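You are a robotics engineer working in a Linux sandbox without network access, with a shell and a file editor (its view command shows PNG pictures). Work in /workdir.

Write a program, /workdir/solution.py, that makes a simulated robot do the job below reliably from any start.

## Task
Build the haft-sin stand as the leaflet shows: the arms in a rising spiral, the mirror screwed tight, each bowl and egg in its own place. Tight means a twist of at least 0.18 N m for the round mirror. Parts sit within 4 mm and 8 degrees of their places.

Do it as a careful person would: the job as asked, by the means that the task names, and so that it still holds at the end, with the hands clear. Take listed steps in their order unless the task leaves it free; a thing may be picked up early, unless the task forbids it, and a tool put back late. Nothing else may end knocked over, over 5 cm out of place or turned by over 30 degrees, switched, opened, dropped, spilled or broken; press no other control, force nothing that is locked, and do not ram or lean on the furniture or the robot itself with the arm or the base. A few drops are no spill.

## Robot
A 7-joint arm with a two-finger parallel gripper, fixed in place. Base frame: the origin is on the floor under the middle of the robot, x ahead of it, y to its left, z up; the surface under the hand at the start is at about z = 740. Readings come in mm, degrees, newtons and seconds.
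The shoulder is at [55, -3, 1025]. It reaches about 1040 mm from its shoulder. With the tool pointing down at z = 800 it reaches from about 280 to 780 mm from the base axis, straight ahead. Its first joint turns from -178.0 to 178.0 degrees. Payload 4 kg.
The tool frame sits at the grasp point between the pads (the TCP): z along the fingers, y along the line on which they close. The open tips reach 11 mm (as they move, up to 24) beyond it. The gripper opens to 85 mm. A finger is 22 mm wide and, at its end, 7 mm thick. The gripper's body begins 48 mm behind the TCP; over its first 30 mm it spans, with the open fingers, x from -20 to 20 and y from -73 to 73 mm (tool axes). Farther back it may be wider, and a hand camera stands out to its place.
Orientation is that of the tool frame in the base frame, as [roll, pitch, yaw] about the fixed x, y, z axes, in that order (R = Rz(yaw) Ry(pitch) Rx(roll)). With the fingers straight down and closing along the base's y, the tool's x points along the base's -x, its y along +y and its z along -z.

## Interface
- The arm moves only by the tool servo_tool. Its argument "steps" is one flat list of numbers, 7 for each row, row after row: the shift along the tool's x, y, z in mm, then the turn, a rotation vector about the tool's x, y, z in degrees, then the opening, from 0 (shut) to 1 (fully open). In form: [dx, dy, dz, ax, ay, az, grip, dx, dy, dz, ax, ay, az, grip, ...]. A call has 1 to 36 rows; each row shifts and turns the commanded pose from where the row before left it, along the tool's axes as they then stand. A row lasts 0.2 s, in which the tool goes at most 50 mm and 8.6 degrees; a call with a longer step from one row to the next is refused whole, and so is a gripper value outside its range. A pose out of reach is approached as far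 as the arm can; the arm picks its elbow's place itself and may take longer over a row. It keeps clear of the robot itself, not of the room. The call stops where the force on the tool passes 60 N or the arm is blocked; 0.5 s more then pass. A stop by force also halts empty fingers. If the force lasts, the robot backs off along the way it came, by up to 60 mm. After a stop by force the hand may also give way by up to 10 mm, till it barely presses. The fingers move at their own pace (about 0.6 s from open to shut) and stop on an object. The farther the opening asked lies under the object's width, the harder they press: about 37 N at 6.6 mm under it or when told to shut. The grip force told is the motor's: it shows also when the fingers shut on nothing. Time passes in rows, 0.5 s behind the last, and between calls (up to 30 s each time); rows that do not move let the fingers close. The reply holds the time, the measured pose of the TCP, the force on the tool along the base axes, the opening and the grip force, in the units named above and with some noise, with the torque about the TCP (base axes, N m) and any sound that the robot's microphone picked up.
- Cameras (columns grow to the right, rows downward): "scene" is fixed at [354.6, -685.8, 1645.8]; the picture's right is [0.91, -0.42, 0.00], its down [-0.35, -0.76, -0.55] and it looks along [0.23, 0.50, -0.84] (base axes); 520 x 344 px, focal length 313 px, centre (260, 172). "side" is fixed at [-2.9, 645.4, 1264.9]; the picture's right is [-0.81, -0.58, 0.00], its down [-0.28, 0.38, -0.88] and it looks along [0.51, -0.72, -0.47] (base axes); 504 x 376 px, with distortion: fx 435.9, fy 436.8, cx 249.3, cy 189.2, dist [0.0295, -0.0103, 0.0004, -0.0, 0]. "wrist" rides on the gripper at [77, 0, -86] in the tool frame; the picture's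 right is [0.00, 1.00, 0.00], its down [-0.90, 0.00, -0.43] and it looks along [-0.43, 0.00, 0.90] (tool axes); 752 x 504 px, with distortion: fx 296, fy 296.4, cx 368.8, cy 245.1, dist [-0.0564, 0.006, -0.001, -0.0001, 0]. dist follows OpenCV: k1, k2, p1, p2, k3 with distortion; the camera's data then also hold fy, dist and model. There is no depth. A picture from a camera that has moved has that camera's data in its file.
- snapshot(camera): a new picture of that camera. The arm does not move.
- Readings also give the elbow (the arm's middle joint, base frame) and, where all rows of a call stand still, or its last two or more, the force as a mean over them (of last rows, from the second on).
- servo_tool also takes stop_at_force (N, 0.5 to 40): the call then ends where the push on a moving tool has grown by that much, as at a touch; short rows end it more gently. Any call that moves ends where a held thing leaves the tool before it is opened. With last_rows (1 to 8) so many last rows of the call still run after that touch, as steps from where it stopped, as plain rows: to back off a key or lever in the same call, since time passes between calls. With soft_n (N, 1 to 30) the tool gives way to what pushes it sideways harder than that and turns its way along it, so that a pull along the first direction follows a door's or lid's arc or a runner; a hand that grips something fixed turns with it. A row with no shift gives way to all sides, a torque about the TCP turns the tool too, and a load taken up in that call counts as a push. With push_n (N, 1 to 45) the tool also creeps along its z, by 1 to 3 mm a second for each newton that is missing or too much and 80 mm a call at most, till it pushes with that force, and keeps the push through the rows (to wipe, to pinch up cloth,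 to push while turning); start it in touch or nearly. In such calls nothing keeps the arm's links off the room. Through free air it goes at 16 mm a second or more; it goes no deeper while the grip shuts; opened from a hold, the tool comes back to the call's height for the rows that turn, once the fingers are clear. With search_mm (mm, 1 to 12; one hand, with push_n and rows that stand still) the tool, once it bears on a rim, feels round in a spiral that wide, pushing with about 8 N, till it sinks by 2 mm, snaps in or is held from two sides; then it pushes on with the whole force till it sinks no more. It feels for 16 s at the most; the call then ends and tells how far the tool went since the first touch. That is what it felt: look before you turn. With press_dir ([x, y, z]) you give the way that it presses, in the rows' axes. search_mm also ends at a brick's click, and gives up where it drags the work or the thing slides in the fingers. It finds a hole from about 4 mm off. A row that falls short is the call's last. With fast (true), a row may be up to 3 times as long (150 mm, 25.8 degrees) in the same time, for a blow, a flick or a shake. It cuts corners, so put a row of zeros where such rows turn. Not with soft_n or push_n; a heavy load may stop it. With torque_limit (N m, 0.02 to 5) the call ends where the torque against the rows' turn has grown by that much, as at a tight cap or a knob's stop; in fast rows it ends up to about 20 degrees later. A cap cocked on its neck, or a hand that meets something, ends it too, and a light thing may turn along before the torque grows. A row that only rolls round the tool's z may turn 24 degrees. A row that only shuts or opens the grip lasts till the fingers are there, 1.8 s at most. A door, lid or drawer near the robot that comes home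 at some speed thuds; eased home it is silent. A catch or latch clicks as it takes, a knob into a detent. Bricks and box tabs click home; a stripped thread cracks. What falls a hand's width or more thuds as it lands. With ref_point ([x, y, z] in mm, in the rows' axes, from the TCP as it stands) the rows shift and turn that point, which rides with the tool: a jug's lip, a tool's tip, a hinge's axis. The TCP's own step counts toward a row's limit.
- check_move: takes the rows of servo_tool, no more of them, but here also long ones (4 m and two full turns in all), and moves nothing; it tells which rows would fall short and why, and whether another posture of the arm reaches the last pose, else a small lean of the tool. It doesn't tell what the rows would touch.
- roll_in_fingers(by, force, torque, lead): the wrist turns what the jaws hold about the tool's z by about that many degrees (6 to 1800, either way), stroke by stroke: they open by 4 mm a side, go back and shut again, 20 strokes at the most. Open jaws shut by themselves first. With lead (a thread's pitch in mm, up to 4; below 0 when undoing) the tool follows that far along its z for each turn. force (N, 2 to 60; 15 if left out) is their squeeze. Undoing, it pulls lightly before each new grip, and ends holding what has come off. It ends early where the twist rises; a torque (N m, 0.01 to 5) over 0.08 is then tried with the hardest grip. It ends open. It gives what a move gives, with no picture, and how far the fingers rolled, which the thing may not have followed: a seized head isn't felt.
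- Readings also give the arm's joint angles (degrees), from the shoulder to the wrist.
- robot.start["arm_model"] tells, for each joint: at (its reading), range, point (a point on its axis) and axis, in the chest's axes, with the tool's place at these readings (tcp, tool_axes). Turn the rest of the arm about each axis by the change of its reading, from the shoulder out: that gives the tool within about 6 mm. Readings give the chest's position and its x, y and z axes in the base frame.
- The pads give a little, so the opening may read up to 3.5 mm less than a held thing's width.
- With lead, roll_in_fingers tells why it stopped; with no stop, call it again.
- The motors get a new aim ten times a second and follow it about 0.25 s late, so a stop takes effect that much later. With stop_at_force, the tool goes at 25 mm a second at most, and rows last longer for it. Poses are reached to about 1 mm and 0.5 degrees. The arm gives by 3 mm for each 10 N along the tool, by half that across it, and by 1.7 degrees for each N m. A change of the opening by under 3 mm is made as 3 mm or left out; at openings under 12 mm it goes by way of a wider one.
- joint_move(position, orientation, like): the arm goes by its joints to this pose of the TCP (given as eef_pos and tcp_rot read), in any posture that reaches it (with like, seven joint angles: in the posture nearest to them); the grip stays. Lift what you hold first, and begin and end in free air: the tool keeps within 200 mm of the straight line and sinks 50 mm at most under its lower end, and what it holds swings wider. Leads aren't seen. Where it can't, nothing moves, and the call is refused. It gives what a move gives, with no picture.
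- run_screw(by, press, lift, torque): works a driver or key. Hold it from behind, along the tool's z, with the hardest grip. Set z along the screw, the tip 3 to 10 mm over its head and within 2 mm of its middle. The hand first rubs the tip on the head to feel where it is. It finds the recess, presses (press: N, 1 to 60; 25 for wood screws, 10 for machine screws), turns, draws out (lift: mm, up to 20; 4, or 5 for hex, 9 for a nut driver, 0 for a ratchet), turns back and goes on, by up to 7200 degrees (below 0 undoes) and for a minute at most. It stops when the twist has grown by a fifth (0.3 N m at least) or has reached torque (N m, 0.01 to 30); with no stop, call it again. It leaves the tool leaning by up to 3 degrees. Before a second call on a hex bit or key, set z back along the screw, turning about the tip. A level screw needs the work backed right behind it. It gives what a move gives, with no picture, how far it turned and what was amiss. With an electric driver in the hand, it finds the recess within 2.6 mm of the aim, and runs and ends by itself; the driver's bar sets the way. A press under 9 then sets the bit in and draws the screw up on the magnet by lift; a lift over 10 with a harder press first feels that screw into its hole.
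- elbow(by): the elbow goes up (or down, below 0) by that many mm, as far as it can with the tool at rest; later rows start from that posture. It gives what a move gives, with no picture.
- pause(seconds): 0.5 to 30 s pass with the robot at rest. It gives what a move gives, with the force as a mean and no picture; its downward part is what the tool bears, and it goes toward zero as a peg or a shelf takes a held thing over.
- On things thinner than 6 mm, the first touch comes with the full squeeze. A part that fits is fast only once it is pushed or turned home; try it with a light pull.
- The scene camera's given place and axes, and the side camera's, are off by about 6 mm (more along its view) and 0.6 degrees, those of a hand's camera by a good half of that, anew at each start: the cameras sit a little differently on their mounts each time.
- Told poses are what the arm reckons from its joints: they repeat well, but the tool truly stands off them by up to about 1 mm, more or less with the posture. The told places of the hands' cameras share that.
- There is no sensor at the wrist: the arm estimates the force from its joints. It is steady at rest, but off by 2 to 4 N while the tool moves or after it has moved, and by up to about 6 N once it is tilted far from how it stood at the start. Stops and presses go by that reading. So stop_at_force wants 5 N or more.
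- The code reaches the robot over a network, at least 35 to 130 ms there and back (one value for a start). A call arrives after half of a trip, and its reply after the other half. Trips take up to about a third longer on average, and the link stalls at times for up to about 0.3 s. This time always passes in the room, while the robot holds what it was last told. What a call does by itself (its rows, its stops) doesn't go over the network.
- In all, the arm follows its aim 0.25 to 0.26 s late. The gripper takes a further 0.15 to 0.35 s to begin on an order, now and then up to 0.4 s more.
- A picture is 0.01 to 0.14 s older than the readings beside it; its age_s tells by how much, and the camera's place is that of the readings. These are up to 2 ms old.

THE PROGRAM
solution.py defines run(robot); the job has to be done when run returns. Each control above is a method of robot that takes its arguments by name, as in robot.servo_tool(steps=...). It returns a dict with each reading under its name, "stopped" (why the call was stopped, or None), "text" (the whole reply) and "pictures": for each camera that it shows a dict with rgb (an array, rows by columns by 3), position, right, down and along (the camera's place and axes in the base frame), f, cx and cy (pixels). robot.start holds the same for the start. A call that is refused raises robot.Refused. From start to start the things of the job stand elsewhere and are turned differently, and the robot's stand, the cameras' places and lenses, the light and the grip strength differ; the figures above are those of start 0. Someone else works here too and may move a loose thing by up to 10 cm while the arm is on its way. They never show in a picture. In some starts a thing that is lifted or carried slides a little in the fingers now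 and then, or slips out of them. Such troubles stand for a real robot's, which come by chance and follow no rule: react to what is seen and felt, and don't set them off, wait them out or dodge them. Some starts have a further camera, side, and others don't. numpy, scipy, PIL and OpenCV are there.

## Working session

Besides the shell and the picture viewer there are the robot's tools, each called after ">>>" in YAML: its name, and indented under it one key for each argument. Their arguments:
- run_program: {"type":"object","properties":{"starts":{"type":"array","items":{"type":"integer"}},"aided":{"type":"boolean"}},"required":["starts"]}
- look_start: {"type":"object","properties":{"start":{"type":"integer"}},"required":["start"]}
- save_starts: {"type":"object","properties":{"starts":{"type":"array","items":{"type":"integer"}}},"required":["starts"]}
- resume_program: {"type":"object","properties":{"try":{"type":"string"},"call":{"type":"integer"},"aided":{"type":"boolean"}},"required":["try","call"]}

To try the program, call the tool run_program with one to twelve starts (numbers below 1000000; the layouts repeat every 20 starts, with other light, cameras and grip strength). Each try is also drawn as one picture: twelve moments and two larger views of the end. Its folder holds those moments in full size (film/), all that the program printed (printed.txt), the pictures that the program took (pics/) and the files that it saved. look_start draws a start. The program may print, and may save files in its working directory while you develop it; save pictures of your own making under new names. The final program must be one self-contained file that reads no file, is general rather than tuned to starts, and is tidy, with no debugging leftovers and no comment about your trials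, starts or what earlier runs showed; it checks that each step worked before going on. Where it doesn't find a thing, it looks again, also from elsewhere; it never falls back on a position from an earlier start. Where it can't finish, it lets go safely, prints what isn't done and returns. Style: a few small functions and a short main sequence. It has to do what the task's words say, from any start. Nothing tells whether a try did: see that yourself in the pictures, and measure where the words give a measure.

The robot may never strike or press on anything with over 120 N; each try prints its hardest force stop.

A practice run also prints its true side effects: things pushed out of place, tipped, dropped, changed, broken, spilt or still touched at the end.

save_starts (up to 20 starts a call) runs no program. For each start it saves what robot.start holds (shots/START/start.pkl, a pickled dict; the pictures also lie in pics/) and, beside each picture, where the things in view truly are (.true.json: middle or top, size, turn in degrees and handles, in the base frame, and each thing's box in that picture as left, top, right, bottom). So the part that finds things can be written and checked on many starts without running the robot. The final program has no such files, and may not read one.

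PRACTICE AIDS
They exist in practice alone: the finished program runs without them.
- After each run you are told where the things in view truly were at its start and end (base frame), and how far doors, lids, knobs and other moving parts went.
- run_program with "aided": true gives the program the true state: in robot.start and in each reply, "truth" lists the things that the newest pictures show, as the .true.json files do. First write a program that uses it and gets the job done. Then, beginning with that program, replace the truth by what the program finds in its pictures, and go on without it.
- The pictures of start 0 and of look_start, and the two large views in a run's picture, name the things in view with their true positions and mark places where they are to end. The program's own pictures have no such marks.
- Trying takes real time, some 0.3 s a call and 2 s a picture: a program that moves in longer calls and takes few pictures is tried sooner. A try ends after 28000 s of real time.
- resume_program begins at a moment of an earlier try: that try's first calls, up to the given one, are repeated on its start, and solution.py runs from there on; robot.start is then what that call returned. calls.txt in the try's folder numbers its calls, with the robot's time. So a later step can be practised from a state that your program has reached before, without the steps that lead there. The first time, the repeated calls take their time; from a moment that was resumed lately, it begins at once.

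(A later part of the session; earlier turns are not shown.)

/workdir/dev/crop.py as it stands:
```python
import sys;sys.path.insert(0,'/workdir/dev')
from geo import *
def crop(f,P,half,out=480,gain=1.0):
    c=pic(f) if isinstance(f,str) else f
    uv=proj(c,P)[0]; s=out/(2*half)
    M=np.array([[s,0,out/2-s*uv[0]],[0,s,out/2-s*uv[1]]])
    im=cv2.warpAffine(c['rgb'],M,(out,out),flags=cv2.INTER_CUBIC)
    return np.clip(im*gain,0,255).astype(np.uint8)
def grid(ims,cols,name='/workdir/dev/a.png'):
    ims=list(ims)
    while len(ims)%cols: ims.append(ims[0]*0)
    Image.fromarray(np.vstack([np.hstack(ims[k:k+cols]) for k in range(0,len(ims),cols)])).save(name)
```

```bash
cd /workdir && cat dev/build.sh && wc -l dev/src/*.py && cat dev/src/a_geometry.py dev/src/b_hand.py dev/src/c_parts.py
```

```text
#!/bin/bash
cd /workdir; cat dev/src/*.py > solution.py
if [ "$1" = final ]; then sed -i '/#D$/d' solution.py; fi
python -m py_compile solution.py && wc -l solution.py; rm -rf __pycache__
   88 dev/src/a_geometry.py
  137 dev/src/b_hand.py
  102 dev/src/c_parts.py
  197 dev/src/d_vision.py
  124 dev/src/e_scene.py
  306 dev/src/f_job.py
  954 total
"""Builds the haft-sin stand: seven arms in a spiral, the mirror, seven bowls and four eggs.

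Everything is found with the wrist camera, by fitting the outlines of the parts to its pictures.
Lengths are in mm and angles in degrees. A pose is a 4 x 4 matrix; a part's origin is at its foot.
"""
from dataclasses import dataclass
from functools import lru_cache

import cv2
import numpy as np
from numpy.linalg import inv, norm
from scipy.optimize import least_squares, linear_sum_assignment
from scipy.spatial.transform import Rotation

# The leaflet: the bowls from the lowest arm up, and each egg's hole across the front of the base.
BOWLS = ["sprouts", "samanu", "senjed", "garlic", "apple", "sumac", "coins"]
EGG_HOLES = {"yellow egg": -23, "blue egg": 23, "red egg": -69, "pink egg": 69}
COLOURS = {"sprouts": (10, -15, 14), "samanu": (31, 1, 13), "senjed": (26, 23, 28), "garlic": (48, -2, 3),
           "apple": (25, 37, 26), "sumac": (18, 18, -2), "coins": (32, 0, 38), "yellow egg": (45, -5, 55),
           "blue egg": (21, 17, -46), "red egg": (22, 40, 23), "pink egg": (39, 26, -6)}  # 0.6 L, a, b

TABLE, TRAY, TRANSIT = 740.0, 746.0, 1010.0  # heights
UP = np.array([0.0, 0.0, 1.0])


class Trouble(Exception):
    """A step did not work."""


# ---------------------------------------------------------------- geometry

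def unit(deg):
    a = np.radians(deg)
    return np.stack([np.cos(a), np.sin(a), 0 * a], -1)


def wrap(deg):
    return (deg + 180) % 360 - 180


def heading(v):
    return np.degrees(np.arctan2(v[1], v[0]))


def turn(axes, deg):
    return Rotation.from_euler(axes, deg, degrees=True).as_matrix()


def frame(position, rotation=np.eye(3)):
    pose = np.eye(4)
    pose[:3, :3], pose[:3, 3] = rotation, position
    return pose


def upright(x, y, z, yaw=0.0):
    return frame([x, y, z], turn("z", yaw))


def lifted(pose, height):
    return frame(height * UP) @ pose


def nudge(change):
    """The pose for a shift and a rotation vector."""
    return frame(change[:3], Rotation.from_rotvec(change[3:], degrees=True).as_matrix())


def change_between(first, second):
    way = inv(first) @ second
    return np.r_[way[:3, 3], Rotation.from_matrix(way[:3, :3]).as_rotvec(degrees=True)]


def pointing(yaw, lean=0.0):
    """The tool down, with its camera toward yaw and its fingertips swung that way by lean."""
    return turn("xyz", [180, -lean, yaw])


def apply(pose, points):
    return points @ pose[:3, :3].T + pose[:3, 3]


def clearance(points, solids):
    """Least distance, up to 15, from points to cylinders (x, y, radius, bottom, top) or the room under them."""
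    points = points[points[:, 2] < solids[:, 4].max(initial=0) + 15]
    side = np.hypot(points[:, :1] - solids[:, 0], points[:, 1:2] - solids[:, 1]) - solids[:, 2]
    over = points[:, 2:] - solids[:, 4]
    outside = np.hypot(np.maximum(side, 0), np.maximum(over, 0))
    return (outside + np.minimum(np.maximum(side, over), 0)).min(initial=15)

# ---------------------------------------------------------------- the hand

def tip_reach(width):
    """How far the fingertips stand beyond the TCP at this opening."""
    return np.sqrt(57 ** 2 - (width / 2 - 5.2) ** 2) - 32.3


def box(low, high, step):
    axes = [np.linspace(a, b, int(np.ceil((b - a) / step)) + 1) for a, b in zip(low, high)]
    points = np.stack(np.meshgrid(*axes), -1).reshape(-1, 3)
    return points[((points == low) | (points == high)).any(1)]


@lru_cache
def finger_boxes(width):
    g, t = width / 2, tip_reach(width)
    boxes = [box([-11, g, t - 38], [11, g + 7, t], 6), box([-11, g + 7, t - 38], [11, g + 14, t - 6], 8),
             box([-19.5, g, t - 56], [19.5, g + 15, t - 38], 10)]
    for y, z in np.linspace([g + 31, t - 41], [71, -92], 7):
        boxes.append(box([-14, y - 16, z], [14, y, z], 8))
    return boxes + [b * [1, -1, 1] for b in boxes]


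@lru_cache
def hand_points(width):
    """Points on the fingers, the palm, the camera and the wrist, in the tool frame."""
    body = [box([-20, -40, -95], [20, 40, -48], 12), box([-55, -16, -128], [-32, 16, -82], 12),
            box([64, -15, -122], [100, 15, -82], 12), box([38, 0, -125], [64, 0, -105], 10),
            box([40, -47, -170], [82, 47, -128], 20)]
    wrist = [38 * unit(np.arange(0, 360, 20)) - z * UP for z in (92, 110, 140, 180, 230)]
    return np.vstack(finger_boxes(width) + body + wrist)


class Hand:
    """Moves the arm and keeps its last readings."""

    def __init__(self, robot):
        self.robot, self.opening = robot, 85.0
        model = robot.start["arm_model"]
        joints, tcp = np.array(model["point"]), np.array(model["tcp"])
        shoulder = np.r_[joints[0, :2], joints[1, 2]]
        wrist = tcp + np.dot(joints[5] - tcp, model["axis"][6]) * np.array(model["axis"][6])
        self.upper, self.fore, self.wrist = norm(joints[3] - shoulder), norm(wrist - joints[3]), norm(tcp - wrist)
        self.shoulder = shoulder + robot.start["chest position"]
        self.read(robot.start)

    def read(self, reply):
        self.reply, self.width = reply, reply["grip_width"]
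        self.pose = frame(reply["eef_pos"], turn("xyz", reply["tcp_rot"]))
        return not reply["stopped"]

    def polar(self, pose):
        """Radius, azimuth and height about the first joint, then roll, pitch and yaw from the azimuth."""
        v = pose[:3, 3] - self.shoulder
        roll, pitch, yaw = Rotation.from_matrix(pose[:3, :3]).as_euler("xyz", degrees=True)
        return np.array([norm(v[:2]), heading(v), pose[2, 3], roll % 360, pitch, wrap(yaw - heading(v))])

    def from_polar(self, radius, azimuth, z, roll=180, pitch=0, yaw=0):
        position = self.shoulder * [1, 1, 0] + radius * unit(azimuth) + z * UP
        return frame(position, turn("xyz", [roll, pitch, yaw + azimuth]))

    def posture(self, pose, spare=5.0):
        """Joint angles with the elbow straight up, or None where the pose is out of range."""
        v = pose[:3, 3] - self.wrist * pose[:3, 2] - self.shoulder
        far, a, b = norm(v), self.upper, self.fore
        if not 260 < far < a + b - spare:
            return None
        elbow = np.arccos((far ** 2 - a ** 2 - b ** 2) / (2 * a * b))
        lift = np.arctan2(norm(v[:2]), v[2]) - np.arctan2(b * np.sin(elbow), a + b * np.cos(elbow))
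        forearm = turn("ZY", [heading(v), np.degrees(lift + elbow)])
        roll, bend, spin = Rotation.from_matrix(forearm.T @ pose[:3, :3]).as_euler("ZYZ", degrees=True)
        angles = [heading(v), np.degrees(lift), 0.0, np.degrees(elbow), -roll, bend, wrap(180 - spin)]
        return [float(a) for a in angles] if bend < 115 - spare and abs(angles[6]) < 173 - spare else None

    def eased(self, pose):
        """The pose, with the wrist tipped toward the robot as far as it takes to reach it."""
        v = pose[:3, 3] - self.shoulder
        tips = Rotation.from_rotvec(np.outer(np.arange(0, 50, 0.5), unit(heading(v) - 90)), degrees=True)
        far = norm(v - self.wrist * tips.apply(pose[:3, 2].copy()), axis=1)
        if far.min() > self.upper + self.fore - 2.5:
            raise Trouble("a pose is out of reach")
        return frame(pose[:3, 3], tips[np.argmax(far < self.upper + self.fore - 2.5)].as_matrix() @ pose[:3, :3])

    def servo(self, rows, **options):
        steps = [float(v) for row in rows for v in (*row, self.opening / 85)]
        return self.read(self.robot.servo_tool(steps=steps, **options))

    def slide(self, goal, step=25.0, **options):
        """A straight move to a pose; False if it was stopped on the way."""
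        back = self.pose[:3, 3] - goal[:3, 3]
        swing = change_between(self.eased(frame(back) @ goal), self.pose)
        count = int(np.clip(np.ceil(max(norm(back) / step, norm(swing) / 4)), 1, 36))
        poses = [self.eased(frame(t * back) @ goal) @ nudge(t * swing) for t in np.linspace(1, 0, count + 1)]
        return self.servo([change_between(a, b) for a, b in zip(poses, poses[1:])], **options)

    def expect(self, done):
        if not done:
            raise Trouble(f"a move was stopped ({self.reply['stopped']})")

    def fly(self, pose):
        """One move by the joints, which keeps the elbow up."""
        pose = self.eased(pose)
        angles = Rotation.from_matrix(pose[:3, :3]).as_euler("xyz", degrees=True).tolist()
        like = self.posture(pose, 1.5)
        try:
            done = self.read(self.robot.joint_move(position=pose[:3, 3].tolist(), orientation=angles, like=like)
                             ) if like else self.slide(pose)
        except self.robot.Refused:
            done = self.slide(pose)
        self.expect(done)

    def travel(self, goal, height=TRANSIT):
        """Straight up to this height of the TCP, across, and gently down to the goal."""
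        if self.pose[2, 3] < height - 5:
            self.expect(self.slide(lifted(self.pose, height - self.pose[2, 3])))
        route = [self.polar(self.pose), self.polar(lifted(goal, max(0, height - goal[2, 3])))]
        if abs(route[1][5] - route[0][5]) > 45:
            route[1:1] = [np.r_[min(p[0], 480), p[1:]] for p in route]
        for a, b in zip(route, route[1:]):
            count = int(np.ceil(np.max(abs(b - a) / [150, 25, 120, 20, 25, 70]) - 0.01))
            for point in np.linspace(a, b, count + 1)[1:]:
                self.fly(self.from_polar(*point))
        if goal[2, 3] < height:
            self.expect(self.slide(goal, stop_at_force=14))

    def jaws(self, width):
        self.opening = width
        self.servo([[0] * 6])

    def rest(self):
        self.read(self.robot.pause(seconds=0.5))
        return self.reply

    def twist(self, samples):
        """The mean torque about the vertical, at rest."""
        return np.mean([self.rest()["ft_torque"][2] for _ in range(samples)])


# ---------------------------------------------------------------- the parts

@dataclass(eq=False)
class Shape:
    edges: np.ndarray  # points, normals and, along creases, tangents
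    solids: list       # upright cylinders that enclose it: x, y, radius, bottom, top
    circles: list      # level circles by which it is spotted: x, y, z, radius
    turns: range       # the headings at which it looks different
    pinch: tuple = ()  # x and z where the pads touch it, and how far the fingertips go beyond that
    width: float = 0   # its width there
    gap: float = 0     # the opening with which the fingers come and go
    floor: float = TRAY


@dataclass(eq=False)
class Part:
    name: str
    shape: Shape
    pose: np.ndarray
    placed: bool = False

    def solids(self):
        local = np.array(self.shape.solids, float)
        foot = apply(self.pose, local[:, [0, 1, 3]])
        return np.c_[foot[:, :2], local[:, 2], foot[:, 2], foot[:, 2] + local[:, 4] - local[:, 3]]


def crease(points, normals=UP):
    """A sharp edge along the points, seen where a face with these normals would be."""
    return np.stack([points, normals + 0 * points, np.gradient(points, axis=0)])


def line(start, end, normal=UP):
    return crease(np.linspace(start, end, int(norm(np.subtract(end, start))) + 1), np.array(normal))


def circle(x, y, z, radius, outward=0, upward=1, gap=None):
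    """A level round edge, with a gap for a bar toward that heading."""
    out = unit(np.linspace(0, 360, int(7 * radius)))
    edge = crease([x, y, z] + radius * out, outward * out + upward * UP)
    return edge if gap is None else edge[:, out @ unit(gap) < np.cos(6.5 / radius)]


def polygon(corners):
    return [line(a, b)[:, 2:-2] for a, b in zip(corners, np.roll(corners, -1, 0))]


def lathe(radii, heights):
    """A smooth surface of revolution."""
    length = np.r_[0, np.cumsum(np.hypot(np.diff(radii), np.diff(heights)))]
    r, z = (np.interp(np.arange(0, length[-1], 0.8), length, v)[:, None, None] for v in (radii, heights))
    out = unit(np.arange(0, 360, 3))
    normals = (np.gradient(z, axis=0) * out - np.gradient(r, axis=0) * UP).reshape(-1, 3)
    points = (r * out + z * UP).reshape(-1, 3)
    return np.stack([points, normals / norm(normals, axis=1, keepdims=True), 0 * points])


def base_shape():
    """The marble slab, with its post at the origin and the holes toward x."""
    circles = [(0, 0, 22, 26)] + [(137, y, 22, 12.5) for y in EGG_HOLES.values()]
    edges = polygon([(-60, -95, 22), (160, -95, 22), (160, 95, 22), (-60, 95, 22)]) + [circle(*c) for c in circles]
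    solids = [(0, 0, 24, 22, 36), (0, 0, 11, 36, 133), (0, 0, 3, 133, 147)]
    return Shape(np.hstack(edges), solids, circles[::4], range(0, 360, 3), floor=TABLE)


def arm_shape():
    """A ring arm, with its seven-sided hub at the origin and its ring toward x."""
    edges = polygon(11.3 * unit((np.arange(7) + 0.5) * 360 / 7) + 14 * UP)
    edges += [circle(82, 0, 14, 18.2), circle(82, 0, 0, 18.2, -1, 0)]
    for z, top in (14, 1), (0, 0):
        edges += [circle(0, 0, z, 17, 1 - top, top, gap=0), circle(82, 0, z, 23.5, 1 - top, top, gap=180)]
        edges += [line((19, y, z), (57, y, z), UP if top else (0, y, 0)) for y in (-5, 5)]
    solids = [(0, 0, 17, 0, 14), (82, 0, 23.5, 0, 14)] + [(x, 0, 5.5, 0, 14) for x in range(20, 60, 6)]
    return Shape(np.hstack(edges), solids, [(82, 0, 14, 21)], range(0, 360, 3), (43, 9, 7.5), 10, 28)


def mirror_shape():
    """The socket, and over it the disc, which faces along y."""
    t = np.radians(np.arange(-90, 91, 10))
    rim = lathe(24 + 3 * np.cos(t), 3 * np.sin(t))[..., [0, 2, 1]]
    rim[0] += 52 * UP
    edges = [rim[:, rim[0, :, 2] > 38], lathe([14, 14], [0, 18]), circle(0, 0, 18, 14), circle(0, 0, 0, 14, 1, 0)]
    solids = [(0, 0, 14, 0, 28)] + [(x, 0, 5, 28, 52 + np.sqrt(28 ** 2 - x ** 2)) for x in range(-24, 25, 6)]
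    return Shape(np.hstack(edges), solids, [(0, 0, 18, 14)], range(0, 180, 5), (0, 13, 5), 28, 48)


def bowl_shape():
    edges = [lathe([20.5, 23.2, 25.6, 27.3, 28], [7, 10, 14, 19, 24]), circle(0, 0, 33.7, 26.8, 1, 1.5)]
    solids = [(0, 0, 28, 0, 34), (0, 0, 22, 34, 54), (0, 0, 16, 54, 61)]
    return Shape(np.hstack(edges), solids, [(0, 0, 33, 26.8)], range(1), (0, 27, 6), 56, 66)


def egg_shape():
    t = np.radians(np.arange(45, 181, 5))
    edges = [lathe(17.25 * np.sin(t) * (1 + 0.11 * np.cos(t)), 31.4 - 24 * np.cos(t)), circle(0, 0, 0, 11, 1, -0.35)]
    solids = [(0, 0, 17.5, 0, 45), (0, 0, 12, 45, 55)]
    return Shape(np.hstack(edges), solids, [(0, 0, 30, 17.5)], range(1), (0, 29, 9), 35, 44)


BASE, ARM, MIRROR, BOWL, EGG = base_shape(), arm_shape(), mirror_shape(), bowl_shape(), egg_shape()
```

```bash
cd /workdir && cat dev/src/d_vision.py dev/src/e_scene.py
```

```text
# ---------------------------------------------------------------- seeing

def sample(image, pixels):
    """The image at pixels given as column + 1j * row."""
    at = np.atleast_2d(pixels)
    if not at.size:
        return np.zeros(pixels.shape + image.shape[2:])
    values = cv2.remap(image, at.real.astype(np.float32), at.imag.astype(np.float32), cv2.INTER_LINEAR)
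    return values.reshape(pixels.shape + image.shape[2:])


def edge_field(lab):
    """For each pixel the doubled angle of its edge's normal, as a vector that fades where there is no edge."""
    gx, gy = (cv2.Sobel(lab, -1, *order, scale=1 / 8) for order in ((1, 0), (0, 1)))
    xx, yy, xy = (cv2.GaussianBlur(product.sum(2), (0, 0), 0.7) for product in (gx * gx, gy * gy, gx * gy))
    return np.dstack([xx - yy, 2 * xy]) / (xx + yy + 2.5)[..., None]


class Eye:
    """The wrist camera; mount is how it stands off its told pose."""

    def __init__(self, hand):
        self.hand, self.mount = hand, np.eye(4)

    def look(self):
        self.hand.rest()
        picture = self.hand.robot.snapshot(camera="wrist")["pictures"]["wrist"]
        return View(self, picture, self.hand.pose, self.hand.width)


class View:
    """One picture of the wrist camera, with the hand masked out."""

    def __init__(self, eye, picture, tool, width):
        self.eye, self.lens, self.tool = eye, picture, tool
        axes = Rotation.from_matrix(np.array([picture[k] for k in ("right", "down", "along")]).T)
        self.told = frame(picture["position"], axes.as_matrix())
        lab = cv2.cvtColor(np.float32(picture["rgb"]) / 255, cv2.COLOR_RGB2Lab)
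        self.lab = cv2.GaussianBlur(lab * np.float32([0.6, 1, 1]), (0, 0), 0.6)
        self.field = edge_field(self.lab)
        self.free = np.zeros(lab.shape[:2], np.uint8)
        self.free[5:-5, 5:-5] = 1
        for points in finger_boxes(round(width)) + [box([-20, -40, -75], [20, 40, -48], 80)]:
            self.cover(apply(tool, points))
        self.beside_hand = self.free.copy()

    @property
    def pose(self):
        return self.told @ self.eye.mount

    def project(self, points):
        pose, lens = self.pose, self.lens
        q = (points - pose[:3, 3]) @ pose[:3, :3]
        w = (q[..., 0] + 1j * q[..., 1]) / np.maximum(q[..., 2], 0.2 * norm(q, axis=-1))
        k1, k2, p1, p2, k3 = lens.get("dist", [0] * 5)
        rr = abs(w) ** 2
        w = w * (1 + rr * (k1 + rr * (k2 + rr * k3))) + 2 * (p2 + 1j * p1) * rr + (p2 - 1j * p1) * w ** 2
        return lens["f"] * w.real + lens["cx"] - 0.5 + 1j * (lens.get("fy", lens["f"]) * w.imag + lens["cy"] - 0.5)

    def cover(self, points):
        pixels = self.project(points)
        cv2.fillConvexPoly(self.free, cv2.convexHull(np.int32(np.c_[pixels.real, pixels.imag])), 0)

    def behind(self, parts):
        """Masks these parts out, too, and no others."""
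        self.free, ring = self.beside_hand.copy(), unit(np.arange(0, 360, 20))
        for part in parts:
            for x, y, radius, *heights in part.shape.solids:
                self.cover(apply(part.pose, np.vstack([[x, y, z] + (radius + 2) * ring for z in heights])))
        return self

    def outline(self, shape, pose):
        """Which of the shape's points show as edges, with their pixels and their normals in the picture."""
        points, normals, tangents = shape.edges
        sight = points - apply(inv(pose), self.pose[:3, 3])
        facing = (normals * sight).sum(1) / norm(sight, axis=1)
        sharp = tangents.any(1)
        seen = np.flatnonzero(np.where(sharp, facing < 0, abs(facing) < 0.05))
        tangents = np.where(sharp[seen, None], tangents[seen], np.cross(normals[seen], sight[seen]) / 500)
        pixels, ahead = self.project(apply(pose, np.array([points[seen], points[seen] + 0.2 * tangents])))
        keep = np.unique(pixels.real // 2.5 + 1j * (pixels.imag // 2.5), return_index=True)[1]
        keep = keep[sample(self.free, pixels[keep]) > 0]
        return seen[keep], pixels[keep], 1j * np.exp(1j * np.angle(ahead - pixels))[keep]

    def match(self, shape, pose, reach):
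        """The outline's points, the edges found for them within reach pixels, and their normals."""
        seen, pixels, normals = self.outline(shape, pose)
        offsets = np.arange(-reach - 0.5, reach + 0.51, 0.25)

        def profile(shift):
            return sample(self.lab, pixels[:, None] + (offsets + shift) * normals[:, None])

        strength = norm(profile(0.5) - profile(-0.5), axis=2)
        if shape is BOWL:  # its rim is a thin gold line on blue
            half = np.clip(550 / norm(pose[:3, 3] - self.pose[:3, 3]), 1.5, 4)
            gold = (profile(0) - np.maximum(profile(half), profile(-half)))[..., 2]
            strength = np.where(shape.edges[2, seen].any(1, keepdims=True), gold, strength)
        best = (strength * np.exp(-0.5 * (offsets / reach) ** 2)).argmax(1)
        strength = strength * (abs(offsets - offsets[best, None]) < 1.1)
        weight = np.maximum(strength - 0.7 * strength.max(1, keepdims=True), 1e-9)
        shift = weight @ offsets / weight.sum(1)
        keep = (strength.max(1) > 2) & (abs(shift) < reach)
        return shape.edges[0, seen[keep]], (pixels + shift * normals)[keep], normals[keep]


def support(views, shape, pose):
    """How well the pictures' edges follow the outline: near 0 for chance, 1 at best."""
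    scores = [np.zeros(5)]
    for view in views:
        _, pixels, normals = view.outline(shape, pose)
        scores.append((sample(view.field, pixels) @ [1, -1j] * normals ** 2).real)
    return np.concatenate(scores).mean()


LEVEL = (10, 10, 0, 0, 0, 10)


def fit(views, shape, pose, play=LEVEL, reaches=(4, 2.5, 1.5), mount=False):
    """The pose that lays the outline on the pictures' edges.

    play: the expected errors along and about the part's axes. With mount, the camera's is fitted too.
    """
    eye, scale = views[0].eye, np.r_[play, mount * np.array([4, 4, 4, 0.6, 0.6, 0.6])]
    scale[5] *= len(shape.turns) > 1
    first_mount, x = eye.mount, np.zeros(np.count_nonzero(scale))

    def posed(x):
        change = np.zeros(12)
        change[scale > 0] = x * scale[scale > 0]
        if mount:
            eye.mount = first_mount @ nudge(change[6:])
        return pose @ nudge(change[:6])

    def misses(x):
        guess = posed(x)
        return np.concatenate([0.5 * x] + [((view.project(apply(guess, points)) - found) / normals).real
                                           for view, (points, found, normals) in zip(views, matches)])

    for reach in reaches:
        matches = [view.match(shape, posed(x), reach) for view in views]
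        x = least_squares(misses, x, loss="cauchy", f_scale=reach / 4, xtol=1e-3, ftol=1e-4, max_nfev=15).x
    return posed(x)


def best_fit(views, shape, poses, play=LEVEL, reaches=(4, 2.5, 1.5)):
    """Fits from the likeliest of several poses; gives the support and the pose."""
    pose = fit(views, shape, max(poses, key=lambda p: support(views, shape, p)), play, reaches)
    return support(views, shape, pose), pose


def showing(views, point, count=3):
    """The views that show a point best: unhidden, from near and from above."""
    def cost(view):
        ray = view.pose[:3, 3] - point
        return norm(ray) ** 3 / ray[2] ** 2
    around = point + 25 * unit(np.arange(0, 360, 60))
    return sorted((v for v in views if sample(v.free, v.project(around)).all()), key=cost)[:count]


def circle_centres(views, z, radius, count, step=1.5):
    """The likeliest centres of level circles of this radius at this height."""
    eyes = np.array([view.pose[:2, 3] for view in views])
    xs, ys = (np.arange(low - 420, high + 420, step) for low, high in zip(eyes.min(0), eyes.max(0)))
    grid = np.stack(np.meshgrid(xs, ys, [z]), -1)[:, :, 0]
    total, weights = 0, 0.1
    for view in views:
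        pixels, ray = view.project(grid), view.pose[:3, 3] - grid
        weight = sample(view.free, pixels) * (ray[..., 2] / norm(ray, axis=2)) ** 4
        total = total + weight[..., None] * edge_field(sample(view.lab, pixels))
        weights = weights + weight
    field = np.float32(total / weights[..., None])
    span = step * np.arange(-radius // step - 3, radius // step + 5)
    w = span + 1j * span[:, None]
    kernel = np.exp(2j * np.angle(w) - 0.5 * ((abs(w) - radius) / 1.5) ** 2)
    score = cv2.filter2D(field[..., 0], -1, kernel.real) + cv2.filter2D(field[..., 1], -1, kernel.imag)
    peaks = score == cv2.dilate(score, np.ones((15, 15)))
    return grid[peaks][np.argsort(-score[peaks])[:count]]


def search(views, shape, count):
    """Poses at which the shape may be, each with its support, the best first."""
    found = []
    for *spot, radius in shape.circles:
        for centre in circle_centres(views, shape.floor + spot[2], radius, count):
            near = showing(views, centre)
            if near:
                poses = [upright(*centre, yaw) @ frame(-np.array(spot)) for yaw in shape.turns]
                found.append(best_fit(near, shape, poses))
    return sorted(found, key=lambda item: -item[0])


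def colour(views, pose):
    """The colour of an egg, or of what is in a bowl."""
    spots = apply(pose, np.vstack([r * unit(np.arange(0, 360, 15)) for r in (5, 9, 12)]) + 37 * UP)
    return np.median(np.vstack([sample(v.lab, v.project(spots)) for v in showing(views, spots.mean(0))]), 0)


# ---------------------------------------------------------------- where the parts are

class Scene:
    """Finds the parts and keeps their poses. A loose part that is not found has the pose None."""

    def __init__(self, hand):
        self.hand, self.eye = hand, Eye(hand)
        self.base = Part("base", BASE, None)
        self.arms = [Part("an arm", ARM, None) for _ in BOWLS]
        self.mirror = Part("the mirror", MIRROR, None)
        self.bowls = [Part(name, BOWL, None) for name in BOWLS]
        self.eggs = [Part(name, EGG, None) for name in EGG_HOLES]
        self.parts = [*self.arms, self.mirror, *self.bowls, *self.eggs]

    def known(self, without=None):
        return [p for p in [self.base, *self.parts] if p.pose is not None and p is not without]

    def solids(self, without, near):
        solids = np.vstack([p.solids() for p in self.known(without)])
        return solids[norm(solids[:, :2] - near[:2], axis=1) < 190]

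    def room(self, part, pose):
        """How far the part would keep from the others at this pose."""
        mine, others = Part("", part.shape, pose).solids(), self.solids(part, pose[:3, 3])
        return (norm(mine[:, None, :2] - others[:, :2], axis=2) - mine[:, 2:3] - others[:, 2]).min(initial=50)

    def survey(self, radius):
        """Pictures of the whole table in front of the robot."""
        azimuths = np.linspace(-60, 100, 9) + (radius - 500) / 8
        views = []
        for k in range(9)[::1 if self.hand.polar(self.hand.pose)[1] < 20 else -1]:
            self.hand.travel(self.hand.from_polar(radius, azimuths[k], 1080, pitch=(-5, -30)[k % 2]), 1080)
            views.append(self.eye.look())
        return views

    def views_of_stand(self, ahead, height, stations):
        """Pictures of a point of the stand from stations: the hand's yaw, its lean and its distance."""
        point, views = apply(self.base.pose, np.array([ahead, 0, height])), []
        for yaw, lean, distance in stations:
            rotation = pointing(heading(point - self.hand.shoulder) + yaw, lean)
            self.hand.travel(frame(point - rotation @ [30, 0, distance], rotation))
            views.append(self.eye.look())
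        return views

    def move_stand(self, pose):
        for part in self.parts:
            if part.placed:
                part.pose = pose @ inv(self.base.pose) @ part.pose
        self.base.pose = pose

    def find_base(self, views):
        found = search(views, BASE, 20)
        print("D base", np.round([s for s, _ in found[:4]], 2))  #D
        if not found or found[0][0] < 0.45:
            return False
        first = self.base.pose is None
        self.move_stand(found[0][1])
        if first:
            views = self.views_of_stand(70, 22, [(0, 15, 260), (80, 0, 190), (155, 10, 200), (0, 0, 190),
                                                 (-80, 0, 190), (-155, 10, 300), (-90, 20, 300)])
            self.base.pose = fit(views, BASE, self.base.pose, reaches=(10, 6, 4, 2.5, 1.5, 1.5), mount=True)
            print("D calibrated", xy(self.base.pose), change_between(np.eye(4), self.eye.mount), support(views, BASE, self.base.pose))  #D
        return True

    def check_base(self, views):
        """Measures the base anew, as far as it shows; it has to be where it was."""
        views = [view.behind(self.known()) for view in views]
        count = sum(len(view.outline(BASE, self.base.pose)[0]) for view in views)
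        if count > 60:
            score, pose = best_fit(views, BASE, [self.base.pose], (2, 2, 0, 0, 0, 0.7), (6, 4, 2.5, 1.5))
            print("D   base", count, round(score, 2), change_between(self.base.pose, pose)[[0, 1, 5]])  #D
            if score < 0.4:
                raise Trouble("the base is not where it was")
            self.move_stand(pose)

    def find_loose(self, views, parts):
        """Finds these parts, all of one shape; bowls and eggs are told apart by their colours."""
        shape, found = parts[0].shape, []
        for score, pose in search(views, shape, 30):
            if score > 0.36 and len(found) < len(parts) and self.room(parts[0], pose) > -4:
                parts[-1 - len(found)].pose = pose
                found.append(pose)
                print("D", parts[0].name[-3:], round(score, 2), xy(pose), end="; ")  #D
        print()  #D
        if found and parts[0].name in COLOURS:
            misfit = np.array([[norm(colour(views, pose) - COLOURS[p.name]) for pose in found] for p in parts])
            for part in parts:
                part.pose = None
            for i, j in zip(*linear_sum_assignment(misfit ** 2)):
                parts[i].pose = found[j] if misfit[i, j] < 24 else None
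                print("D", parts[i].name, round(misfit[i, j]), end="; ")  #D
            print()  #D

    def find_all(self):
        """Looks for the base and all loose parts, from further places while any is missing."""
        views, seen = [], False
        for radius in (500, 580, 420):
            views += self.survey(radius)
            seen = seen or self.find_base(views)
            loose = [p for p in self.parts if not p.placed]
            for part in loose:
                part.pose = None
            for shape in (ARM, EGG, BOWL, MIRROR) if seen else ():
                if any(p.shape is shape for p in loose):
                    self.find_loose(views, [p for p in loose if p.shape is shape])
            if seen and all(p.pose is not None for p in loose):
                return
        if not seen:
            raise Trouble("the base is not to be seen")

    def measure_arms(self):
        """The arms have some play on the post, so their rings are measured once they are clamped."""
        views = self.views_of_stand(0, 90, [(0, 10, 200), (90, 10, 200), (0, 0, 230), (-90, 10, 200)])
        self.check_base(views)
        for arm in self.arms:
            above = [p for p in self.parts if p.placed and p.pose[2, 3] > arm.pose[2, 3] + 5]
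            score, pose = best_fit([view.behind(above) for view in views], ARM, [arm.pose], (1, 1, 0, 0, 1, 4),
                                   (8, 4, 2.5, 1.5))
            print("D arm", round(score, 2), change_between(arm.pose, pose))  #D
            if score < 0.3:
                raise Trouble("an arm is not in its place")
            arm.pose = pose
```

```bash
cd /workdir && cat dev/src/f_job.py; cat dev/lib.py; cat dev/v7.py
```

```text
# ---------------------------------------------------------------- planning a grasp

def grasp(shape, side=0, lean=0):
    """The tool's pose in the frame of a part that it holds."""
    x, z, depth = shape.pinch
    rotation = pointing(side, lean)
    z = max(z, 1.5 - depth * rotation[2, 2] + 11 * abs(rotation[2, 0]))
    return frame([x, 0, z] + (depth - tip_reach(shape.width)) * rotation[:, 2], rotation)


def grasps(shape):
    leans = [0] if shape is MIRROR else range(-40, 41, 5) if shape is ARM else range(-24, 25, 6)
    return [grasp(shape, side, lean) for side in ((0, 180) if shape is ARM else (0,)) for lean in leans]


def run_in(part, pose):
    """From how high above this pose the part has to come straight down; an arm must clear the post."""
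    return 897 - pose[2, 3] if part.shape is ARM and pose[2, 3] > 770 else 22


def awkwardness(scene, part, pose, hold):
    """The cost of holding the part at this pose and of going straight up from there; inf if it can't be done."""
    hand, tool = scene.hand, pose @ hold
    if not (hand.posture(tool) and hand.posture(lifted(tool, run_in(part, pose)))):
        return np.inf
    points, solids = hand_points(part.shape.gap), scene.solids(part, tool[:3, 3])
    way = [hand.eased(lifted(tool, height)) for height in (0, 30, 70, 120)]
    room = min([clearance(apply(p, points), solids) for p in way] + [apply(tool, points[points[:, 2] < -45])[:, 2].min() - 765])
    overhang = (points @ tool[:3, :3].T @ (-scene.base.pose[:3, 0] - 0.36 * UP)).max()  # toward the leaflet
    tipping = norm(change_between(tool, way[-1])[3:])
    leaning = np.degrees(np.arccos(min(1, -tool[2, 2])))
    return np.inf if room < 1.5 else max(0, 9 - room) ** 2 + 0.3 * max(0, overhang - 35) + 0.3 * (tipping + leaning)


def easiest(scene, part, pose, hold):
    """The cost and the pose of the easiest among the turns of the part that come to the same."""
    poses = [pose @ upright(0, 0, 0, yaw) for yaw in range(0, 360, max(10, part.shape.turns.stop))]
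    costs = [awkwardness(scene, part, p, hold) + 0.005 * abs(scene.hand.polar(p @ hold)[5]) for p in poses]
    return min(costs), poses[np.argmin(costs)]


def costs(scene, parts, goals):
    """For each part, goal and grasp the cost of the move."""
    holds = grasps(parts[0].shape)
    picks = [[easiest(scene, part, part.pose, hold)[0] for hold in holds] for part in parts]
    puts = [[easiest(scene, parts[0], goal, hold)[0] for hold in holds] for goal in goals]
    return np.array(picks)[:, None] + np.array(puts)


# ---------------------------------------------------------------- handling the parts

class Builder:
    def __init__(self, robot):
        self.hand = Hand(robot)
        self.scene = Scene(self.hand)
        self.look = self.scene.eye.look
        self.holding, self.held = None, None  # the part in the fingers, and its pose in the tool frame
        self.vacated = []                     # the poses at which parts were picked up

    def locate(self, part, views, reaches):
        score, pose = best_fit(views, part.shape, [part.pose], reaches=reaches)
        print("D   locate", round(score, 2), change_between(part.pose, pose)[[0, 1, 5]])  #D
        if support(views[-1:], part.shape, pose) < 0.33:
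            raise Trouble(f"{part.name} is not where it was")
        part.pose = pose

    def pick(self, part, hold):
        hand, shape = self.hand, part.shape
        cost, part.pose = easiest(self.scene, part, part.pose, hold)
        print("D pick", part.name, round(cost, 1), hand.polar(part.pose @ hold).round())  #D
        hand.jaws(85)
        hand.travel(lifted(part.pose @ hold, 85))
        views = [self.look()]
        self.locate(part, views, (8, 4, 2.5, 1.5))
        hand.jaws(shape.gap)
        hand.expect(hand.slide(lifted(part.pose @ hold, 80)))
        hand.expect(hand.slide(part.pose @ hold, 4, stop_at_force=10))
        self.locate(part, views + [self.look()], (4, 2.5, 1.5))
        hand.expect(hand.slide(part.pose @ hold, 1))
        hand.jaws(0)
        print("D   grip", hand.width, hand.reply["grasp_force"], change_between(part.pose @ hold, hand.pose))  #D
        if abs(hand.width - shape.width) > 3.5:
            raise Trouble(f"the fingers did not get {part.name}")
        self.holding, self.held = part, inv(hold)
        self.vacated.append(part.pose)

    def check_hold(self):
        """Measures how the part lies in the fingers, and gives the picture."""
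        part, view = self.holding, self.look()
        pose, pivot = view.tool @ self.held, frame([part.shape.pinch[0], 0, part.shape.pinch[1]])
        score, best = best_fit([view], part.shape, [pose], (3, 0.5, 0, 0, 0, 0))
        slips = [pose @ pivot @ nudge([x, 0, z, 0, tilt, 0]) @ inv(pivot)
                 for x in range(-6, 7, 3) for z in range(-12, 4, 3) for tilt in range(-15, 16, 5)]
        slip_score, slipped = best_fit([view], part.shape, slips, (5, 0.5, 3, 0, 4, 0), (8, 4, 2.5, 1.5))
        print("D   hold", round(score, 2), change_between(pose, best)[:2], round(slip_score, 2), change_between(pose, slipped)[[0, 2, 4]], self.hand.width)  #D
        if slip_score > score + 0.05:
            score, best = slip_score, slipped
        if score < 0.28 or abs(self.hand.width - part.shape.width) > 5:
            raise Trouble(f"{part.name} is not held well")
        part.pose, self.held = best, inv(view.tool) @ best
        return view

    def lower(self, goal):
        """Lowers the held part slowly till it bears on something; gives how far that is above the goal."""
        hand, tool = self.hand, goal @ inv(self.held)
        while (above := hand.pose[2, 3] - tool[2, 3]) > -4:
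            if not hand.slide(lifted(tool, max(above - 34, -6)), 1, stop_at_force=9):
                break
        print("D   lower", round(hand.pose[2, 3] - tool[2, 3], 1), change_between(tool, hand.pose), hand.reply["ft_force"], hand.reply["stopped"])  #D
        return hand.pose[2, 3] - tool[2, 3]

    def insert(self, place):
        """Brings the held part to a place, given in the frame of the base, and seats it."""
        hand, part, base = self.hand, self.holding, self.scene.base
        rise = run_in(part, base.pose @ place)
        print("D insert", hand.polar(base.pose @ place @ inv(self.held)).round(), round(awkwardness(self.scene, part, base.pose @ place, inv(self.held)), 1))  #D
        hand.travel(lifted(base.pose @ place @ inv(self.held), rise))
        self.scene.check_base([self.check_hold()])
        for _ in range(2):
            hand.expect(hand.slide(lifted(base.pose @ place @ inv(self.held), rise), 2))
        print("D   hover", change_between(lifted(base.pose @ place @ inv(self.held), rise), hand.pose))  #D
        goal = base.pose @ place
        for _ in range(3):
            if self.lower(goal) < 4.5:
                return goal
            hand.servo([[0] * 6] * 3, push_n=8, search_mm=4, press_dir=(-hand.pose[2, :3]).tolist())
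            print("D   search", hand.reply["text"][-200:])  #D
            goal[:2, 3] = (hand.pose @ self.held)[:2, 3]
        raise Trouble(f"{part.name} does not go home")

    def let_go(self, part, rise=60):
        self.holding = None
        self.hand.jaws(part.shape.gap)
        self.hand.expect(self.hand.slide(lifted(self.hand.pose, rise), 10))

    def set_down(self, spot):
        """Puts the held part on a free spot of the tray."""
        part = self.holding
        spot = easiest(self.scene, part, spot, inv(self.held))[1]
        self.hand.travel(lifted(spot @ inv(self.held), 25))
        self.lower(spot)
        part.pose = spot
        self.let_go(part)

    def fetch(self, part, goal):
        """Picks the part up in a grasp that suits the goal; if there is none, it is first set down nearer."""
        if part.pose is None:
            raise Trouble(f"{part.name} is not to be seen")
        options = costs(self.scene, [part], [goal])[0, 0]
        if np.isinf(options.min()):
            spots = [s for s in self.vacated if self.scene.room(part, s) > 10 and norm(s[:2, 3] - part.pose[:2, 3]) > 50]
            detours = costs(self.scene, [part], spots)[0] if spots else options[None]
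            usable = np.flatnonzero(np.isfinite(detours.min(1)))
            if not len(usable):
                raise Trouble(f"there is no way to grasp {part.name}")
            k = min(usable, key=lambda k: self.hand.polar(spots[k])[0])
            self.pick(part, grasps(part.shape)[detours[k].argmin()])
            self.set_down(spots[k])
            options = costs(self.scene, [part], [goal])[0, 0]
        if np.isinf(options.min()):
            raise Trouble(f"there is no way to grasp {part.name}")
        self.pick(part, grasps(part.shape)[options.argmin()])

    def add(self, part, place):
        """Takes a part to its place on the stand, and looks whether it sits there."""
        base = self.scene.base
        self.fetch(part, base.pose @ place)
        place = inv(base.pose) @ easiest(self.scene, part, base.pose @ place, inv(self.held))[1]
        self.insert(place)
        part.pose = base.pose @ place
        self.let_go(part)
        self.hand.jaws(85 if part.shape is ARM and False else part.shape.gap)  #D
        score, pose = best_fit([self.look()], part.shape, [part.pose], (2, 2, 0, 0, 3, 3))
        print("D   placed", round(score, 2), change_between(part.pose, pose))  #D
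        if score < 0.25 or norm(pose[:3, 3] - part.pose[:3, 3]) > 4:
            raise Trouble(f"{part.name} does not sit in its place")
        part.placed = True

    def add_arm(self, level):
        """The arm for this level is chosen so that the remaining ones are within reach, too."""
        places = [upright(0, 0, 36 + 14 * k, k * 360 / 7) for k in range(level, 7)]
        arms = [arm for arm in self.scene.arms[level:] if arm.pose is not None]
        if not arms:
            raise Trouble("no further arm is to be seen")
        table = costs(self.scene, arms, [self.scene.base.pose @ p for p in places[:len(arms)]]).min(2)
        arm = arms[linear_sum_assignment(np.minimum(table, 1000 - np.arange(len(arms))).T)[1][0]]
        self.scene.arms.remove(arm)
        self.scene.arms.insert(level, arm)
        self.add(arm, places[0])

    def add_bowl(self, level):
        place = inv(self.scene.base.pose) @ self.scene.arms[level].pose @ frame([82, 0, 7])
        self.add(self.scene.bowls[level], upright(*place[:3, 3]))

    def add_egg(self, egg):
        self.add(egg, upright(137, EGG_HOLES[egg.name], 12))

    def wound_back(self, pose):
        """Of the mirror's two alike poses, the one from which the wrist can turn it clockwise the farther."""
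        yaw = self.hand.polar(pose @ grasp(MIRROR))[5]
        return pose if -15 < yaw <= 165 else pose @ upright(0, 0, 0, 180)

    def stroke(self, free):
        """Turns the mirror clockwise by up to half a turn; True once it is tight.

        free collects the twist that is read while it still turns freely.
        """
        hand, left, step = self.hand, min(180, self.hand.polar(self.hand.pose)[5] + 165), 30
        while left > 1:
            step = min(step, left)
            hand.expect(hand.servo([[0, 0, 0, 0, 0, step / 4]] * 4, push_n=4))
            left -= step
            twist = hand.twist(3)
            if len(free) > 8 and twist > np.median(free) + 0.15:
                twist = hand.twist(10)
            rise = twist - np.median(free) if len(free) > 8 else 0
            print("D %.2f" % twist, end=" ")  #D
            if rise > 0.4:
                print("D tight", np.median(free), hand.reply["tcp_rot"], hand.pose[2, 3])  #D
                return True
            step = 8 if rise > 0.15 else 30
            free.append(twist)
        print("D z", hand.pose[2, 3], hand.reply["ft_force"], hand.width)  #D
        return False

    def leave_mirror(self):
        """Lets go, rises clear of the disc, and looks how it stands."""
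        mirror, base = self.scene.mirror, self.scene.base
        foot = frame([*base.pose[:2, 3], (self.hand.pose @ self.held)[2, 3]])
        yaw = heading((self.hand.pose @ self.held)[:, 0])
        self.let_go(mirror, 82)
        score, pose = best_fit([self.look()], MIRROR, [foot @ upright(0, 0, 0, yaw + lag) for lag in range(-10, 41, 5)],
                               (1, 1, 1, 0, 0, 10))
        mirror.pose, mirror.placed = foot @ upright(0, 0, 0, heading(pose[:, 0])), score > 0.3
        print("D   mirror", round(score, 2), pose[:3, 3] - foot[:3, 3], foot[2, 3], "lag", wrap(heading(pose[:, 0]) - yaw), "facing", (heading(pose[:, 0]) - heading(base.pose[:, 0])) % 180 - 90)  #D
        if not mirror.placed:
            raise Trouble("the mirror is not on the post")

    def add_mirror(self):
        """It is set on so that it ends facing the front after its four turns and a bit."""
        hand, mirror, base, free = self.hand, self.scene.mirror, self.scene.base, []
        if not mirror.placed:
            goal = self.wound_back(base.pose @ upright(0, 0, 138, 150))
            self.fetch(mirror, goal)
            self.insert(inv(base.pose) @ goal)
            self.stroke(free)
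            self.leave_mirror()
        for _ in range(14):
            tool = self.wound_back(mirror.pose) @ grasp(MIRROR)
            hand.travel(lifted(tool, 82), tool[2, 3] + 82)
            hand.expect(hand.slide(tool, 4, stop_at_force=10))
            hand.jaws(0)
            if abs(hand.width - MIRROR.width) > 3.5:
                raise Trouble("the fingers did not get the mirror")
            self.held = inv(grasp(MIRROR))
            tight = self.stroke(free)
            self.leave_mirror()
            if tight:
                return
        raise Trouble("the mirror does not get tight")

    def clear_hand(self):
        """Sets down what is still held, and raises the hand."""
        hand, part = self.hand, self.holding
        if part and hand.width > part.shape.width / 2:
            self.set_down(self.vacated[-1])
        self.holding = None
        hand.jaws(max(hand.opening, hand.width + 10) if hand.width < 75 else 85)
        hand.slide(lifted(hand.pose, max(0, TRANSIT - hand.pose[2, 3])))

    def attempt(self, step, *arguments):
        """Does a step; where it fails, looks for everything anew and tries again."""
        for tries_left in range(3, -1, -1):
            try:
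                return step(*arguments)
            except Trouble as trouble:
                print("Trouble:", trouble)
                print("D time", self.hand.reply["time_s"], self.hand.pose[:3, 3], self.hand.width)  #D
                if not tries_left:
                    raise
                self.clear_hand()
                self.scene.find_all()


def run(robot):
    builder = Builder(robot)
    scene = builder.scene
    try:
        scene.find_all()
        for level in range(7):
            builder.attempt(builder.add_arm, level)
        builder.attempt(builder.add_mirror)
        builder.attempt(scene.measure_arms)
        for level in range(7):
            builder.attempt(builder.add_bowl, level)
        for egg in scene.eggs:
            builder.attempt(builder.add_egg, egg)
        print("The stand is built.")
    except Trouble as trouble:
        print(f"Not done: {trouble}. Not in place:", ", ".join(p.name for p in scene.parts if not p.placed))
    builder.clear_hand()
    scene.views_of_stand(40, 90, [(0, 10, 230), (0, 35, 260)])  #D
np.set_printoptions(precision=1, suppress=True, linewidth=200)  #D
def xy(p): return np.array([*p[:2, 3], heading(p[:, 0])])  #D
import sys,glob,json,time; sys.path.insert(0,'/workdir/dev')
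exec(compile(open("/workdir/solution.py").read(),"solution.py","exec"))
from geo import pic
from crop import grid
from truth import truth
np.set_printoptions(precision=2,suppress=True,linewidth=160)
class Eye0: 
    def __init__(s,e=None): s.mount=np.eye(4) if e is None else nudge(np.array(e))
CAM=frame([77,0,-86],Rotation.from_matrix(np.array([[0,1,0],[-.9026,0,-.4305],[-.4305,0,.9026]]).T).as_matrix())
def view(eye,f,width=85):
    c=pic(f); told=frame(c['position'],Rotation.from_matrix(np.array([c['right'],c['down'],c['along']]).T).as_matrix())
    return View(eye,c,told@inv(CAM),width)
def files(run): return sorted(glob.glob(f'/workdir/runs/{run}/pics/*wrist.png'),key=lambda f:int(f.split('/')[-1].split('_')[0]))
def draw(v,shape,pose,out=380,half=None):
    _,px,_=v.outline(shape,pose); 
    if not len(px): return np.zeros((out,out,3),np.uint8)
    uv=np.c_[px.real,px.imag]; c=(uv.min(0)+uv.max(0))/2; half=half or (uv.max(0)-uv.min(0)).max()*.65; s=out/(2*half)
    im=cv2.warpAffine(v.lens['rgb'],np.array([[s,0,out/2-s*c[0]],[0,s,out/2-s*c[1]]]),(out,out),flags=cv2.INTER_CUBIC)
    for q in (uv-c)*s+out/2: cv2.circle(im,(int(q[0]*16),int(q[1]*16)),16,(255,0,255),-1,cv2.LINE_AA,4)
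    return im
def xyyaw(p): return np.array([*p[:3,3],heading(p[:3,0])])
def six(p): return np.r_[p[:3,3],Rotation.from_matrix(p[:3,:3]).as_rotvec(degrees=True)]
from lib import *
import pickle
class R: start=pickle.load(open('/workdir/shots/0/start.pkl','rb'))
for s in map(int,sys.argv[1:]):
    sc=Scene(Hand(R)); V=[view(sc.eye,f) for f in files(f'023_start{s}')[1:]]
    sc.survey=lambda r: V[:9]; sc.views_of_stand=lambda *a: V[9:]
    t=time.time(); sc.find_all(); print(s,'time',time.time()-t)
    t=time.time(); places=[sc.base.pose@upright(0,0,36+14*k,k*360/7) for k in range(7)]
    tb=costs(sc,sc.arms,places).min(2); r,c=linear_sum_assignment(np.minimum(tb,1000).T); print(tb.T[r,c],time.time()-t)
    for a,p in zip(sc.arms,places): a.pose=p
    print('mirror',costs(sc,[sc.mirror],[sc.base.pose@upright(0,0,138,150)]).min()); sc.mirror.pose=sc.base.pose@upright(0,0,134,90)
    t=time.time()
    for b,p in list(zip(sc.bowls,[p@frame([82,0,7]) for p in places]))+[(e,sc.base.pose@upright(137,EGG_HOLES[e.name],12)) for e in sc.eggs]:
        c=costs(sc,[b],[p])[0,0]; print(b.name,c.min().round(1),c.argmin()*6-24,end='; '); b.pose=p
    print(time.time()-t)
```

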